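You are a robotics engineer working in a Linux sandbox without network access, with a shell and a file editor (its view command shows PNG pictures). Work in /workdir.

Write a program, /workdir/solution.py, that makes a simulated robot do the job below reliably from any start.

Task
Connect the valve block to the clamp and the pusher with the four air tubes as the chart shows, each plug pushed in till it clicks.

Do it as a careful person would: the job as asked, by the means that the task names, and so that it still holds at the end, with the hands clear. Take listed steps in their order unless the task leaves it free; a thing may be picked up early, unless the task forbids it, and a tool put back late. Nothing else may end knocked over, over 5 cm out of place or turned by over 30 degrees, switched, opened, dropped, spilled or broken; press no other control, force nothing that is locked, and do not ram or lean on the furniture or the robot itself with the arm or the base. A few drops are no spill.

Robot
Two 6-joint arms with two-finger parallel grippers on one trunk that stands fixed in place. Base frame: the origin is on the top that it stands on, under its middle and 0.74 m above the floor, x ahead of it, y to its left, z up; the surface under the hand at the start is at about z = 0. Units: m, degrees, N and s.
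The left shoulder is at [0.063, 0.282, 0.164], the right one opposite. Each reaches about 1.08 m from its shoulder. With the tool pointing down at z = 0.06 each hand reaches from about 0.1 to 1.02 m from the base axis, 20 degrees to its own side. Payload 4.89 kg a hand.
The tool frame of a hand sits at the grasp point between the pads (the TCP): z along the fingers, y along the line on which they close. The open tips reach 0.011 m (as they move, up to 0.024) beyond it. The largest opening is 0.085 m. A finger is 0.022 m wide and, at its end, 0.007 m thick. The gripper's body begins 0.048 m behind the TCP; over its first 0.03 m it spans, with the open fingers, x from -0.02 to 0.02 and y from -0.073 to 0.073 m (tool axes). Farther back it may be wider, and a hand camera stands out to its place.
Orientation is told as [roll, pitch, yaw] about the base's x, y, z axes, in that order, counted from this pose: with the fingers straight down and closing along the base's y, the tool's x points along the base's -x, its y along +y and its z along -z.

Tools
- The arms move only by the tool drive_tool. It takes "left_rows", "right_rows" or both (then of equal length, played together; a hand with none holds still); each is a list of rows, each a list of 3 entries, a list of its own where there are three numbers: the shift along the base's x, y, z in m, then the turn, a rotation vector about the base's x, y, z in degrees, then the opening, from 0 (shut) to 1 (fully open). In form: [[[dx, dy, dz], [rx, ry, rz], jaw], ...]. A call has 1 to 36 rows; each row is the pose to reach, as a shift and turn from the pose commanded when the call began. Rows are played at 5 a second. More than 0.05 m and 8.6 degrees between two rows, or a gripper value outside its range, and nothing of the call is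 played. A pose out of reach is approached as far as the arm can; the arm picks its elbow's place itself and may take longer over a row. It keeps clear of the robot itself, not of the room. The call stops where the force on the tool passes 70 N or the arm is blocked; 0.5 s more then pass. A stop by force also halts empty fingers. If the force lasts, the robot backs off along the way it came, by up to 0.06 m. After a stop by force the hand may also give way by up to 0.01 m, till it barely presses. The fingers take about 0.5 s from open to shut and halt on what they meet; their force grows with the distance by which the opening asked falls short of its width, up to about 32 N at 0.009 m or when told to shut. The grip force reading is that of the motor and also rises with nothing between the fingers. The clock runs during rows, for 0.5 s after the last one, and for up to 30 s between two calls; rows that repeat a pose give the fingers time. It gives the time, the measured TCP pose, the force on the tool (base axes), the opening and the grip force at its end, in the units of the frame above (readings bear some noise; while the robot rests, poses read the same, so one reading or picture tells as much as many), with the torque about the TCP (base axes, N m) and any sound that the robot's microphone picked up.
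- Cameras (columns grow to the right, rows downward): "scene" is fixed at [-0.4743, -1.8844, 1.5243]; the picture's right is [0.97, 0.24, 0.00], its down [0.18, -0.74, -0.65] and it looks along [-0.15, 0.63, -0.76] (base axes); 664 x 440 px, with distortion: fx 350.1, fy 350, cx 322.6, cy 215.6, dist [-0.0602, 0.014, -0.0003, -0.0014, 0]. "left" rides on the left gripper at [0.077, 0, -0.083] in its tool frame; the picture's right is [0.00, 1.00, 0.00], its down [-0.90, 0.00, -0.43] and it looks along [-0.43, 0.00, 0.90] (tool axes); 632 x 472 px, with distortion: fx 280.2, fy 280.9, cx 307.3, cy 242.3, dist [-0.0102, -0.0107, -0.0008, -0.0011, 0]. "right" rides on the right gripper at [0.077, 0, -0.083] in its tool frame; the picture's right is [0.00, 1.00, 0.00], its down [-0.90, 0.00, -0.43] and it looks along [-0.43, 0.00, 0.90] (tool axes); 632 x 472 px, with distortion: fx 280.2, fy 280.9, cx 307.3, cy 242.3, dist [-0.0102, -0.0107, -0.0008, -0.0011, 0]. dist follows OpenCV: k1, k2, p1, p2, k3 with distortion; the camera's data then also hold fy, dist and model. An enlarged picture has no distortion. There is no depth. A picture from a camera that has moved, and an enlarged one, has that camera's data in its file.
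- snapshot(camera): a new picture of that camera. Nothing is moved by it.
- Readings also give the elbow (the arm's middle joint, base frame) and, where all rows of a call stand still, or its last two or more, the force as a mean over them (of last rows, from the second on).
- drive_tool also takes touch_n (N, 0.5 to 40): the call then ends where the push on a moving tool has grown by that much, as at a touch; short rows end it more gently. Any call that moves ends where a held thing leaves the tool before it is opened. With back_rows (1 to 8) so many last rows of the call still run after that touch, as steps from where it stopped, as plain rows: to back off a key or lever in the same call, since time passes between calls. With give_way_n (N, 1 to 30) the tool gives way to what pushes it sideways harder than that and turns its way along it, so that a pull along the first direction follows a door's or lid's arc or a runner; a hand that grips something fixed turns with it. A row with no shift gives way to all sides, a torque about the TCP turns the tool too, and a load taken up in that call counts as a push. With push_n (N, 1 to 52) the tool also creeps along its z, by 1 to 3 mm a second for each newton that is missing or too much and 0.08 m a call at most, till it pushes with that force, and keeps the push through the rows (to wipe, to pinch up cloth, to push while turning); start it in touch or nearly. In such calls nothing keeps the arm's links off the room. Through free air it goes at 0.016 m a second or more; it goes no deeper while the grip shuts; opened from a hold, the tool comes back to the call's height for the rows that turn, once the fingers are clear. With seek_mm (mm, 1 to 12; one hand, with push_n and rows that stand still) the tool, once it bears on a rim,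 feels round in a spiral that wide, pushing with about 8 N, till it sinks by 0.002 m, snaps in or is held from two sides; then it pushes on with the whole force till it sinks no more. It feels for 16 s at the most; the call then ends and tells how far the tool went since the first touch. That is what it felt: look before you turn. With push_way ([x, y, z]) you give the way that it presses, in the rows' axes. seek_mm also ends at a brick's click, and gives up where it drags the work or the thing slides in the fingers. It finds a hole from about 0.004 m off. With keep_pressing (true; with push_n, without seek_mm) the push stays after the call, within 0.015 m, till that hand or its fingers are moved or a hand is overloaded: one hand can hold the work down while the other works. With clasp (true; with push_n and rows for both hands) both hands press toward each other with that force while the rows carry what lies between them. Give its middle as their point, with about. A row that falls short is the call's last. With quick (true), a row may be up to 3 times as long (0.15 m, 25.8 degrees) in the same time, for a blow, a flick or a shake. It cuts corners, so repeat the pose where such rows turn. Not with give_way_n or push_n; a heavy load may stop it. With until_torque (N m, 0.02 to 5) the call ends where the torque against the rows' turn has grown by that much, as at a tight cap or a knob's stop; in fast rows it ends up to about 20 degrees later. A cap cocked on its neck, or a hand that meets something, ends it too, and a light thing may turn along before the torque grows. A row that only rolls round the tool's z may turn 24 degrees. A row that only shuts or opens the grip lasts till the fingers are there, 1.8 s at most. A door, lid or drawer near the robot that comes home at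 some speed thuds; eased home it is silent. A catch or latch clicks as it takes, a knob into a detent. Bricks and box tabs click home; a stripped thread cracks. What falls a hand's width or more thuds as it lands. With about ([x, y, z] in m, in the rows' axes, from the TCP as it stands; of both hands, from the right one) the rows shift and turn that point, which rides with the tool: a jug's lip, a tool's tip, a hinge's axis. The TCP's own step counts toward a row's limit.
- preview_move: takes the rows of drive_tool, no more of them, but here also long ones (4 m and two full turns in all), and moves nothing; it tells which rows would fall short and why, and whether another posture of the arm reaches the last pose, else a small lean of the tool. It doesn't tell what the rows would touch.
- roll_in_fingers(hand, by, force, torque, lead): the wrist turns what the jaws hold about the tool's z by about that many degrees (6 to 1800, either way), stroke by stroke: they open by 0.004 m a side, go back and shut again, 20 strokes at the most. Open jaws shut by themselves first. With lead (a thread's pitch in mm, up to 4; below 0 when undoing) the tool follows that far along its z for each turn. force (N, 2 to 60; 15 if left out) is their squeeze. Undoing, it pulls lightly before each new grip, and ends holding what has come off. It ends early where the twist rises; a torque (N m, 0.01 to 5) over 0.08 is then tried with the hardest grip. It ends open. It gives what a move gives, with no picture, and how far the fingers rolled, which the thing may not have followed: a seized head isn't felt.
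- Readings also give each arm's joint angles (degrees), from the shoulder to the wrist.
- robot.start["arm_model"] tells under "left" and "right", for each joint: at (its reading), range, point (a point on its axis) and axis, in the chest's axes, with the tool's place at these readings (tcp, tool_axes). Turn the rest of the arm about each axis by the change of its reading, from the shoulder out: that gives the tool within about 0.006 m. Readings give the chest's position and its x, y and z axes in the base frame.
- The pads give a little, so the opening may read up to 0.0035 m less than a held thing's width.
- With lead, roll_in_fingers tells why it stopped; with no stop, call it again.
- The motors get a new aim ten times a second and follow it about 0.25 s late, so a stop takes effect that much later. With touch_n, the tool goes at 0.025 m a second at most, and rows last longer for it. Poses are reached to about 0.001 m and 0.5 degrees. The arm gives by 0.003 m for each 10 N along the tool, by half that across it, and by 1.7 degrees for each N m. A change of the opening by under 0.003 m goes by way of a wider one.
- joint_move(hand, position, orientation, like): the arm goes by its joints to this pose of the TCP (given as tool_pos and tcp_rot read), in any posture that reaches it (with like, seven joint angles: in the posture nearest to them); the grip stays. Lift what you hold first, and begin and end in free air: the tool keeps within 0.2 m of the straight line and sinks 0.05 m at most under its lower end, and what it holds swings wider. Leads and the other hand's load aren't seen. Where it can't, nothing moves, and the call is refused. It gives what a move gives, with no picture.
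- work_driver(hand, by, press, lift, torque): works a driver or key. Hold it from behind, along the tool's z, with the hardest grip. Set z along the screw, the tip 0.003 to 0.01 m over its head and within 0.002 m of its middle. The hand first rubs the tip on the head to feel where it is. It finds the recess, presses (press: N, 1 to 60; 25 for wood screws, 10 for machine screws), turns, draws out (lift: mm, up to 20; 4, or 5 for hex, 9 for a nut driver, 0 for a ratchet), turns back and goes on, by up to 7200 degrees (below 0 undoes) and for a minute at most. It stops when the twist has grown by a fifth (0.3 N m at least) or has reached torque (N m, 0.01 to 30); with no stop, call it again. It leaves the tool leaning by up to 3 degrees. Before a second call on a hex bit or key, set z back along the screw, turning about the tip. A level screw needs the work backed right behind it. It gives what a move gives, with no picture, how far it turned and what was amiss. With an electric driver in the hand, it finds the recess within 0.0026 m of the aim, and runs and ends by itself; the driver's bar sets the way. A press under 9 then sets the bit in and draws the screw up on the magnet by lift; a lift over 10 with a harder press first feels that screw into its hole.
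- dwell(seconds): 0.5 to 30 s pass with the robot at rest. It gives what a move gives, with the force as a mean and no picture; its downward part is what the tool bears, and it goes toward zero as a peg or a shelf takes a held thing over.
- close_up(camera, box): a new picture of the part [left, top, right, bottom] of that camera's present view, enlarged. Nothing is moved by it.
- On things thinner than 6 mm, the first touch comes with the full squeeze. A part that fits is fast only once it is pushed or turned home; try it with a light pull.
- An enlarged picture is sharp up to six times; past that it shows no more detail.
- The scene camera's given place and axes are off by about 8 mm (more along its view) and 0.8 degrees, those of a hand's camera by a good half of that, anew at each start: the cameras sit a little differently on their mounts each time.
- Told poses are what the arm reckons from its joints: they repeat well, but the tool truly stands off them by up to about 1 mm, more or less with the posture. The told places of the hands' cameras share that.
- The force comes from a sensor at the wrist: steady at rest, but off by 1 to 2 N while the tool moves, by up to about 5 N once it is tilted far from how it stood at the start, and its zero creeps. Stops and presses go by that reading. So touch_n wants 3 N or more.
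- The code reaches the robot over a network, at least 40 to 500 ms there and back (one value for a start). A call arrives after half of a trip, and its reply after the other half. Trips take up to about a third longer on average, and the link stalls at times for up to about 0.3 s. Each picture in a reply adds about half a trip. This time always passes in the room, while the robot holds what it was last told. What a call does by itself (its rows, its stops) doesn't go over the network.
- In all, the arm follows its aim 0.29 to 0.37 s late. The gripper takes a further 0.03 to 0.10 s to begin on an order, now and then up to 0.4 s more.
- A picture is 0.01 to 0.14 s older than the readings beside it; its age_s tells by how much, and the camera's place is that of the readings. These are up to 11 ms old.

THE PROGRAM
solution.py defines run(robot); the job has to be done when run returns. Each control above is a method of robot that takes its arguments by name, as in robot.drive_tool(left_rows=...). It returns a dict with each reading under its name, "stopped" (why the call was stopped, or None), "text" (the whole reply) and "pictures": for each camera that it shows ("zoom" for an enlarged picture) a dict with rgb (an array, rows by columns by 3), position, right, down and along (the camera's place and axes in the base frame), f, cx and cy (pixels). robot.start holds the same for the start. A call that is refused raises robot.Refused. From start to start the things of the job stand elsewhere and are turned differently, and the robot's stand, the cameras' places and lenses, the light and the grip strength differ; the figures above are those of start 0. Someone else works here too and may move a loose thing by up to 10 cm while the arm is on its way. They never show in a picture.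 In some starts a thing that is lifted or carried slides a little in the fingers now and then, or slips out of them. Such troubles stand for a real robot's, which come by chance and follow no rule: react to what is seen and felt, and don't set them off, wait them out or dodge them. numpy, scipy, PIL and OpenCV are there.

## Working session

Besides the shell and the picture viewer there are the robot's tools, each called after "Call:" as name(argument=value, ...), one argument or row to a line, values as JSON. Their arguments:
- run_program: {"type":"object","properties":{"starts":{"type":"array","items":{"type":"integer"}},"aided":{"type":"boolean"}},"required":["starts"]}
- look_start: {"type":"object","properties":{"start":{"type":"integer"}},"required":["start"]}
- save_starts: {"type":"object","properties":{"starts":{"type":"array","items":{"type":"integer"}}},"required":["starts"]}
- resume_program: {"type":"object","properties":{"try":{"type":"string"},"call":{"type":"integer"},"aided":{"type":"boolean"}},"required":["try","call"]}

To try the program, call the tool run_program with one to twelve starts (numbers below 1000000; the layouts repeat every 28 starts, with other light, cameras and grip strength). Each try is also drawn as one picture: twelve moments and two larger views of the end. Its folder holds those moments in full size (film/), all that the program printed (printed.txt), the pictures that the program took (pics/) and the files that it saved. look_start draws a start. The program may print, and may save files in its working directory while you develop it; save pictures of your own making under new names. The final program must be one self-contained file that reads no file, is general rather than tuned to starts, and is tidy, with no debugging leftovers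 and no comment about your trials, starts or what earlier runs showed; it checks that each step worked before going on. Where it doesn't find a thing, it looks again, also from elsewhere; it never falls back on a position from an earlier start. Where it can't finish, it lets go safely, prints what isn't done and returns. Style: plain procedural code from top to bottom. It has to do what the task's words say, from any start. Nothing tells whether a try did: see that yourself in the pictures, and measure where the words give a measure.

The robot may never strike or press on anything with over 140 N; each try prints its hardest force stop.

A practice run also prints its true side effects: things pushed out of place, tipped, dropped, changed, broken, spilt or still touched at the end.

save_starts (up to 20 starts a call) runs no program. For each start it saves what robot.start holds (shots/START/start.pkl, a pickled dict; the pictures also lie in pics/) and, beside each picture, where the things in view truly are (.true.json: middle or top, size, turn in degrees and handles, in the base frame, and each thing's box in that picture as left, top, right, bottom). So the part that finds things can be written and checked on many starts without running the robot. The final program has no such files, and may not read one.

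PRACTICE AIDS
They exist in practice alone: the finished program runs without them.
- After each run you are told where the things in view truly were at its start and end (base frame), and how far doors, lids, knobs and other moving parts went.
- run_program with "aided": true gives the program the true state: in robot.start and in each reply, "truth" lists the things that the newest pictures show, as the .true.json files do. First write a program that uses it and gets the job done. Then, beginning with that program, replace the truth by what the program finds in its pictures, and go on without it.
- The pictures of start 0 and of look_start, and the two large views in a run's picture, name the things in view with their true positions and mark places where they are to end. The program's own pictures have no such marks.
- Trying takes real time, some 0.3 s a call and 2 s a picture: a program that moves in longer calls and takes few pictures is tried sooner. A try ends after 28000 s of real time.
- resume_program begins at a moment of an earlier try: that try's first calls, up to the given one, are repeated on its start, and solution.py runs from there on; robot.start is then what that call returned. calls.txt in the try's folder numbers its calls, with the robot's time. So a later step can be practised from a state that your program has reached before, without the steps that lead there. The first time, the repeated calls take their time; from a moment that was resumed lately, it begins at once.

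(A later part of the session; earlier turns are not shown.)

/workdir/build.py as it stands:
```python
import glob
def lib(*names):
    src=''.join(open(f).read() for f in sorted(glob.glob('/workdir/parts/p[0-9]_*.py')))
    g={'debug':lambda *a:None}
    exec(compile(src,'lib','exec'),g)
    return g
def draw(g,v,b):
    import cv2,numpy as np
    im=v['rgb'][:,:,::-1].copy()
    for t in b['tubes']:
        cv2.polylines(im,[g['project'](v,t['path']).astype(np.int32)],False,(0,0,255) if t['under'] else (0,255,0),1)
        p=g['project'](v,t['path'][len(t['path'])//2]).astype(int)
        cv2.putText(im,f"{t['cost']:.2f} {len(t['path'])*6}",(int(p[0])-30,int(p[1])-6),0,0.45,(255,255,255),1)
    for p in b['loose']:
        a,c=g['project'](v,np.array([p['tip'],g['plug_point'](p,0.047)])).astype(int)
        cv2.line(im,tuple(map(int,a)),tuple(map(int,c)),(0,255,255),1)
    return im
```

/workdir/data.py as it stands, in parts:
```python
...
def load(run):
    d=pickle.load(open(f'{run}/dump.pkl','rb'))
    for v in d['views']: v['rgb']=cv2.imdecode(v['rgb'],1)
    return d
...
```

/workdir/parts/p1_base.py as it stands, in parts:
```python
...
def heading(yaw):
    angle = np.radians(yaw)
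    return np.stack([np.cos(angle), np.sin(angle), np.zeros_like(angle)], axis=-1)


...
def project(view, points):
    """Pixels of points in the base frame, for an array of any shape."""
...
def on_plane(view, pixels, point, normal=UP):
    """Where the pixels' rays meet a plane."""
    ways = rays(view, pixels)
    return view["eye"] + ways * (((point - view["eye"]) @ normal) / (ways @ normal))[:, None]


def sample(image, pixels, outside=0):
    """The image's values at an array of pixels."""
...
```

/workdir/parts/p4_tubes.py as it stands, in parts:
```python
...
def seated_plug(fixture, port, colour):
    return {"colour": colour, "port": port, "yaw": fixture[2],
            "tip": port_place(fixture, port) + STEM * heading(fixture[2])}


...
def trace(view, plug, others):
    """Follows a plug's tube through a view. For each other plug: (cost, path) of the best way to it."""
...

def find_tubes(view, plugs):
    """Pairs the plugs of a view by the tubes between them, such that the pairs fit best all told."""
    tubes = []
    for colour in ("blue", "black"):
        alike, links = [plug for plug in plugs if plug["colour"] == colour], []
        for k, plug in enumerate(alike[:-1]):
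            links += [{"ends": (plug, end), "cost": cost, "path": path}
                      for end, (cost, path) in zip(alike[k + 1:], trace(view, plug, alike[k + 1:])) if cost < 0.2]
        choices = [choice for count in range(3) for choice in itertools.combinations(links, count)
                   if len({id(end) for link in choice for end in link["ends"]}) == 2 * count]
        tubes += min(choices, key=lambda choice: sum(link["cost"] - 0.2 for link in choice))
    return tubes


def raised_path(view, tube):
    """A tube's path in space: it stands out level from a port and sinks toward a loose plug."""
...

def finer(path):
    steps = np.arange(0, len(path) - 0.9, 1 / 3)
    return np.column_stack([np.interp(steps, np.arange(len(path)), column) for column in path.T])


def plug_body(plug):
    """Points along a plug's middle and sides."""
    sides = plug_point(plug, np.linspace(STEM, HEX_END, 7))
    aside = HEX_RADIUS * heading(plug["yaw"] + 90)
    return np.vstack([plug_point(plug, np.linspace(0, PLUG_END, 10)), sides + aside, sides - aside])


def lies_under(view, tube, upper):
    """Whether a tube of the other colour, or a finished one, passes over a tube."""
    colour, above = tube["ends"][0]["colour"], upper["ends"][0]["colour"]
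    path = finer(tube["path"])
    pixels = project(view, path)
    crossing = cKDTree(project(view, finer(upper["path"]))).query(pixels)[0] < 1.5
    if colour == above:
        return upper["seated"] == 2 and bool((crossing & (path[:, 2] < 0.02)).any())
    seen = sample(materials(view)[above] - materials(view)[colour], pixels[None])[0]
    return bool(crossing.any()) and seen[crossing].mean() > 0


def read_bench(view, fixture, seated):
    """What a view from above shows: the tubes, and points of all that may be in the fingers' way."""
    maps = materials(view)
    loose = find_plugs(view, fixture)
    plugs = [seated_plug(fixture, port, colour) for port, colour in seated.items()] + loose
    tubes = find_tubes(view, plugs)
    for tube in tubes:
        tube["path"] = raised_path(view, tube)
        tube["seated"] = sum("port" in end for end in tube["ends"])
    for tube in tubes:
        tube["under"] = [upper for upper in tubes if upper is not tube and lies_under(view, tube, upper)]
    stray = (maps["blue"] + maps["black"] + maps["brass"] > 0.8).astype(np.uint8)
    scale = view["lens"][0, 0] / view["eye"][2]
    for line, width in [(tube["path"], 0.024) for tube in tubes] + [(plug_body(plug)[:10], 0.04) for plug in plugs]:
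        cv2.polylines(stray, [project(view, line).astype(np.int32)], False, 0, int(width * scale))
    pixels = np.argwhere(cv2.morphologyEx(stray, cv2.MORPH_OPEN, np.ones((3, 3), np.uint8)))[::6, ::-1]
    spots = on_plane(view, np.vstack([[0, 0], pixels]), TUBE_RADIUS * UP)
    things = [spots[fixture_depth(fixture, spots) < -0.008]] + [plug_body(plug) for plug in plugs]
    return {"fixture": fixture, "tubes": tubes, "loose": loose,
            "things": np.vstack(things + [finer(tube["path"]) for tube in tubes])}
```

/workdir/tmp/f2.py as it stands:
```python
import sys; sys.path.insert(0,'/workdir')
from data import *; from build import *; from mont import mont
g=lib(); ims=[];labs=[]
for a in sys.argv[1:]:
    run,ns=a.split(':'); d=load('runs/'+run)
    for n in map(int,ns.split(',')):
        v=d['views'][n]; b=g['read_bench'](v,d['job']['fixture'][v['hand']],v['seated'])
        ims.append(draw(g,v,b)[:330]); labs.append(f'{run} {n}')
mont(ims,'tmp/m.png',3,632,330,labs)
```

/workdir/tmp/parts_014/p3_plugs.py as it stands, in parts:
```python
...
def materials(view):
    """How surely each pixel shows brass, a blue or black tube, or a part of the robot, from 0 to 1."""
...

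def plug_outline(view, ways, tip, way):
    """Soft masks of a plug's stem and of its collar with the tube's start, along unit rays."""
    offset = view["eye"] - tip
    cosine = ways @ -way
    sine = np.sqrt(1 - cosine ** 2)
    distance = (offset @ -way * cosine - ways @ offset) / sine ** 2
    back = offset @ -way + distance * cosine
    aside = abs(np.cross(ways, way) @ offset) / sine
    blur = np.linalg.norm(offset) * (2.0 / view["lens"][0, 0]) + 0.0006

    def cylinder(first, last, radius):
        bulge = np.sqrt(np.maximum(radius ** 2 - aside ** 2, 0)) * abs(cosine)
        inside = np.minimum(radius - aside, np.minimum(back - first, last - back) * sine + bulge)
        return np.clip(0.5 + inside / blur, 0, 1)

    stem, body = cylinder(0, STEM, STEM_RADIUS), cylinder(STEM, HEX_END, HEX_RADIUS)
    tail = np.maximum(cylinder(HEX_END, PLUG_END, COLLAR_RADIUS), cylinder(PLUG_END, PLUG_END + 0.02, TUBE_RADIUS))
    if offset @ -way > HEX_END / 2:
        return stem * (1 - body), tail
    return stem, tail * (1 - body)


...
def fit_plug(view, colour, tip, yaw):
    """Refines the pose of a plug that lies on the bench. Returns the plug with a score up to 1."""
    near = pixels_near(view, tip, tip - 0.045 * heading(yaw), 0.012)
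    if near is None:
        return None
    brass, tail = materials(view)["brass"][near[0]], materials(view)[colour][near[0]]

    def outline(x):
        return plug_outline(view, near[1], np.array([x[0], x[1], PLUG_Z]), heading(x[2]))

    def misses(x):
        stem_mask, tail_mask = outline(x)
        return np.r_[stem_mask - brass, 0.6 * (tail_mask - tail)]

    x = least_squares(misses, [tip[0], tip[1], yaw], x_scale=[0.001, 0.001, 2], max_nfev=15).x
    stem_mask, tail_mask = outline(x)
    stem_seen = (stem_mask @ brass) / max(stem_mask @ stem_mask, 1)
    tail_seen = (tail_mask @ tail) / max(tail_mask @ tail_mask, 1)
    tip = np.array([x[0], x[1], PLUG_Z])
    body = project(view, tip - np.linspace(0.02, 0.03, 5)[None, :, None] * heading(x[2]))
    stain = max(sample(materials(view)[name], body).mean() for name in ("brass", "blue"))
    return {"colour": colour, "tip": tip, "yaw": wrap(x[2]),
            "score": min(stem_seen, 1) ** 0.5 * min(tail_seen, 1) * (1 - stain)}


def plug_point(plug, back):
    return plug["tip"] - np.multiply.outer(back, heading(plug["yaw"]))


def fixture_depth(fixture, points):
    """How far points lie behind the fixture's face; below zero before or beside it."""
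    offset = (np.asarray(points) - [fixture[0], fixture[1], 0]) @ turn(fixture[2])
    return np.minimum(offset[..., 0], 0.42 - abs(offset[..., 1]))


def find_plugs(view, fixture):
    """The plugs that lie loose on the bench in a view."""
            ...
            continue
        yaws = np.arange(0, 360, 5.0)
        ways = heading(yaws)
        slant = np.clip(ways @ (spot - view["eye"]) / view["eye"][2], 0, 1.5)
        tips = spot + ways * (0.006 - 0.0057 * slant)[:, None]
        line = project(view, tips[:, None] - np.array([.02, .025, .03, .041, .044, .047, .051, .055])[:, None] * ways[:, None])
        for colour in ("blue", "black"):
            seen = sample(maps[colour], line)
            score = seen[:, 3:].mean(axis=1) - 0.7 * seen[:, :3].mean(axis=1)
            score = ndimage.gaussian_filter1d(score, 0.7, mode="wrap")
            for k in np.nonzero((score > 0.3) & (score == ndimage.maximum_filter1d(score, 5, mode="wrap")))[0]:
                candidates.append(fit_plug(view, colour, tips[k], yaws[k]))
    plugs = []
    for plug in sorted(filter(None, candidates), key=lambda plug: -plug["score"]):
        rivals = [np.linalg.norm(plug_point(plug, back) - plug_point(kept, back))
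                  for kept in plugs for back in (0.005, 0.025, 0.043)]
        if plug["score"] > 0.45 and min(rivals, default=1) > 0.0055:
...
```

View /workdir/tmp/m.png

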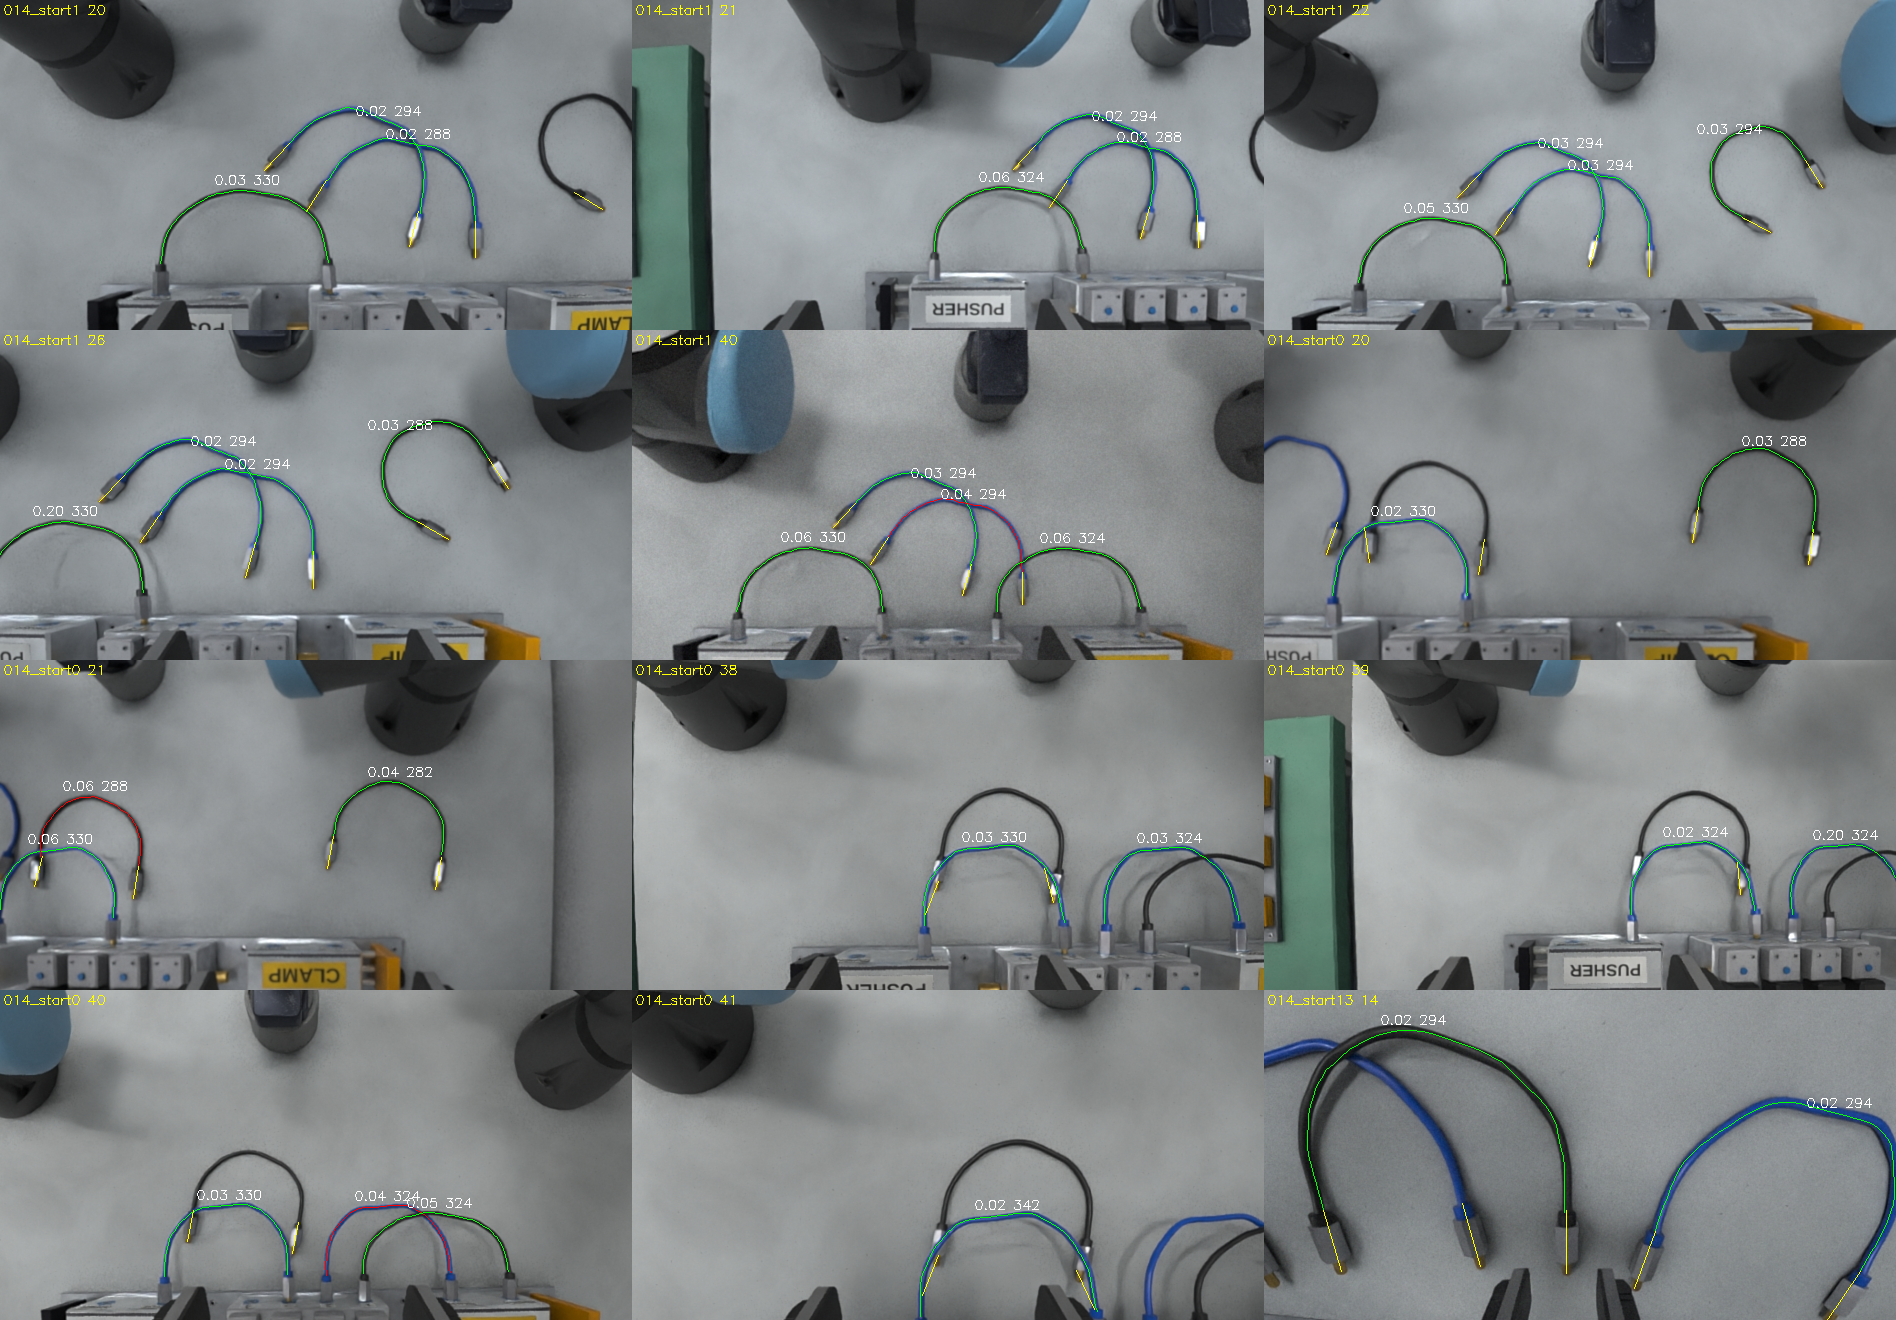

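```bash
cd /workdir && cat > tmp/ed.py <<'E'
def sub(path, old, new):
    path='/workdir/parts/'+path
    s=open(path).read(); assert s.count(old)==1,(path,old[:50],s.count(old)); open(path,'w').write(s.replace(old,new))
def between(path, first, last, new):
    path='/workdir/parts/'+path
    s=open(path).read(); a=s.index(first); b=s.index(last,a) if last else len(s); open(path,'w').write(s[:a]+new+s[b:])
E
PYTHONPATH=tmp python - <<'E'
from ed import *
p3='p3_plugs.py'
sub(p3,'''def plug_outline(''','''def beneath(view, loops):
    """The view with what the finished tubes cover marked as hidden."""
    maps = materials(view)
    cover = np.zeros_like(maps["hidden"])
    for loop in loops:
        line = np.vstack([plug_point(loop["ends"][0], HEX_END), loop["path"], plug_point(loop["ends"][1], HEX_END)])
        width = 0.0085 * view["lens"][0, 0] / (view["eye"][2] - PORT_Z) + 1
        cv2.polylines(cover, [project(view, line).round().astype(np.int32)], False, 1.0, int(round(width)))
    return dict(view, materials=dict(maps, blue=maps["blue"] * (1 - cover), black=maps["black"] * (1 - cover),
                                     hidden=np.maximum(maps["hidden"], cover)))


def plug_outline(''')
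between(p3,'''    brass, tail = materials(view)["brass"]''','''    tip = np.array([x[0], x[1], PLUG_Z])
    body''','''    brass, tail, hidden = (materials(view)[name][near[0]] for name in ("brass", colour, "hidden"))

    def outline(x):
        return plug_outline(view, near[1], np.array([x[0], x[1], PLUG_Z]), heading(x[2]))

    def misses(x):
        stem_mask, tail_mask = outline(x)
        return np.r_[(stem_mask - brass) * (1 - hidden), 0.6 * (tail_mask - tail) * (1 - hidden)]

    x = least_squares(misses, [tip[0], tip[1], yaw], x_scale=[0.001, 0.001, 2], max_nfev=15).x
    stem_seen, tail_seen = ((mask @ shown) / max(mask @ (mask * (1 - 0.7 * hidden)), 1)
                            for mask, shown in zip(outline(x), (brass, tail)))
''')
sub(p3,'''            score = seen[:, 3:].mean(axis=1) - 0.7 * seen[:, :3].mean(axis=1)''','''            score = (seen + 0.4 * sample(maps["hidden"], line))[:, 3:].mean(axis=1) - 0.7 * seen[:, :3].mean(axis=1)''')
p4='p4_tubes.py'
between(p4,'''def find_tubes(view, plugs):''','''def finer(''','''def raised_path(view, path, ends):
    """A traced path in space: a tube stands out level from a port and sinks toward a loose plug."""
    length = np.arange(len(path)) * TRACE_STEP
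    heights = np.full(len(length), TUBE_RADIUS)
    seated = ["port" in end for end in ends]
    for held, run in zip(seated, (length, length[::-1])):
        if held:
            heights = np.maximum(heights, np.interp(run, [0, 0.06, 0.18], [PORT_Z, 0.04, 0.04 if all(seated) else 0]))
    share = (view["eye"][2] - heights) / (view["eye"][2] - TUBE_RADIUS)
    return view["eye"] + (path - view["eye"]) * share[:, None]


def find_tubes(view, plugs):
    """Pairs the plugs of a view by the tubes between them, such that the pairs fit best all told."""
    tubes = []
    for colour in ("blue", "black"):
        alike, links = [plug for plug in plugs if plug["colour"] == colour], []
        for k, plug in enumerate(alike[:-1]):
            links += [{"ends": (plug, end), "cost": cost, "path": raised_path(view, path, (plug, end)),
                       "seated": ("port" in plug) + ("port" in end)}
                      for end, (cost, path) in zip(alike[k + 1:], trace(view, plug, alike[k + 1:])) if cost < 0.2]
        choices = [choice for count in range(3) for choice in itertools.combinations(links, count)
                   if len({id(end) for link in choice for end in link["ends"]}) == 2 * count]
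        tubes += min(choices, key=lambda choice: sum(link["cost"] - 0.2 for link in choice))
    return tubes


def find_loop(view, ends):
    """The finished tube between two seated plugs; where the view doesn't show it, its usual arc."""
    found = find_tubes(view, ends)
    if found:
        return dict(found[0], seen=True)
    first, last = (plug_point(end, PLUG_END) for end in ends)
    angles = np.linspace(0, np.pi, 48)[:, None]
    bulge = 0.195 - 0.53 * np.linalg.norm(last - first)
    path = first + (last - first) * (1 - np.cos(angles)) / 2 - np.sin(angles) * (bulge * heading(ends[0]["yaw"]) + 0.01 * UP)
    return {"ends": ends, "path": path, "seated": 2, "seen": False}


''')
between(p4,'def lies_under(',None,'''def lies_under(view, tube, upper):
    """Whether a finished tube, or one of the other colour, passes over a tube."""
    colour, above = tube["ends"][0]["colour"], upper["ends"][0]["colour"]
    path = finer(tube["path"])
    if upper["seated"] == 2:
        low = np.vstack([path[path[:, 2] < 0.025]] + [plug_body(end) for end in tube["ends"] if "port" not in end])
        return cKDTree(finer(upper["path"])[:, :2]).query(low[:, :2])[0].min() < 0.004
    pixels = project(view, path)
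    crossing = cKDTree(project(view, finer(upper["path"]))).query(pixels)[0] < 1.5
    seen = sample(materials(view)[above] - materials(view)[colour], pixels[None])[0]
    return bool(crossing.any()) and seen[crossing].mean() > 0


def read_bench(view, fixture, seated):
    """What a view from above shows: finished and unfinished tubes, and points of all that is in the fingers' way."""
    held = {port: seated_plug(fixture, port, colour) for port, colour in seated.items()}
    loops = [find_loop(view, (held[valve], held[cylinder])) for valve, _, cylinder in CHART if {valve, cylinder} <= set(held)]
    begun = [plug for plug in held.values() if not any(plug is end for loop in loops for end in loop["ends"])]
    view = beneath(view, [loop for loop in loops if loop["seen"]])
    loose = find_plugs(view, fixture)
    tubes = find_tubes(view, begun + loose)
    for tube in tubes:
        tube["under"] = [upper for upper in tubes + loops if upper is not tube and lies_under(view, tube, upper)]
    maps = materials(view)
    bodies = [plug_body(plug) for plug in list(held.values()) + loose]
    paths = [finer(tube["path"]) for tube in tubes + loops]
    stray = (maps["blue"] + maps["black"] + maps["brass"] > 0.8).astype(np.uint8)
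    scale = view["lens"][0, 0] / view["eye"][2]
    for line, width in [(path, 0.024) for path in paths] + [(body[:10], 0.04) for body in bodies]:
        cv2.polylines(stray, [project(view, line).astype(np.int32)], False, 0, int(width * scale))
    pixels = np.argwhere(cv2.morphologyEx(stray, cv2.MORPH_OPEN, np.ones((3, 3), np.uint8)))[::6, ::-1]
    spots = on_plane(view, np.vstack([[0, 0], pixels]), TUBE_RADIUS * UP)
    return {"fixture": fixture, "tubes": tubes, "loops": loops, "loose": loose,
            "things": np.vstack([spots[fixture_depth(fixture, spots) < -0.008]] + bodies + paths)}


''')
E
sed -i "s/for t in b\['tubes'\]:/for t in b['tubes']+b['loops']:/; s/if t\['under'\] else/if t.get('under') else/; s/{t\['cost'\]:.2f}/{t.get('cost',9):.2f}/" build.py
python tmp/f2.py 014_start1:26,40 014_start0:20,21,25,27,38,39,40,41 014_start11:34,37
python - <<'E'
from data import *; from build import *
g=lib(); d=load('runs/014_start2'); v=d['views'][-1]; fx=d['job']['fixture'][v['hand']]
for v in d['views'][-2:]:
  b=g['read_bench'](v,fx,v['seated'])
  for l in b['loops']:
    if l['seen']: print([e['port'] for e in l['ends']], round(fx[0]-0.035-l['path'][:,0].min(),3))
E
```

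```text
['1', 'CLAMP OPEN'] 0.08
['2', 'CLAMP SHUT'] 0.091
['3', 'PUSHER SHUT'] 0.091
['1', 'CLAMP OPEN'] 0.081
['2', 'CLAMP SHUT'] 0.09
['3', 'PUSHER SHUT'] 0.091
['4', 'PUSHER OPEN'] 0.077
```

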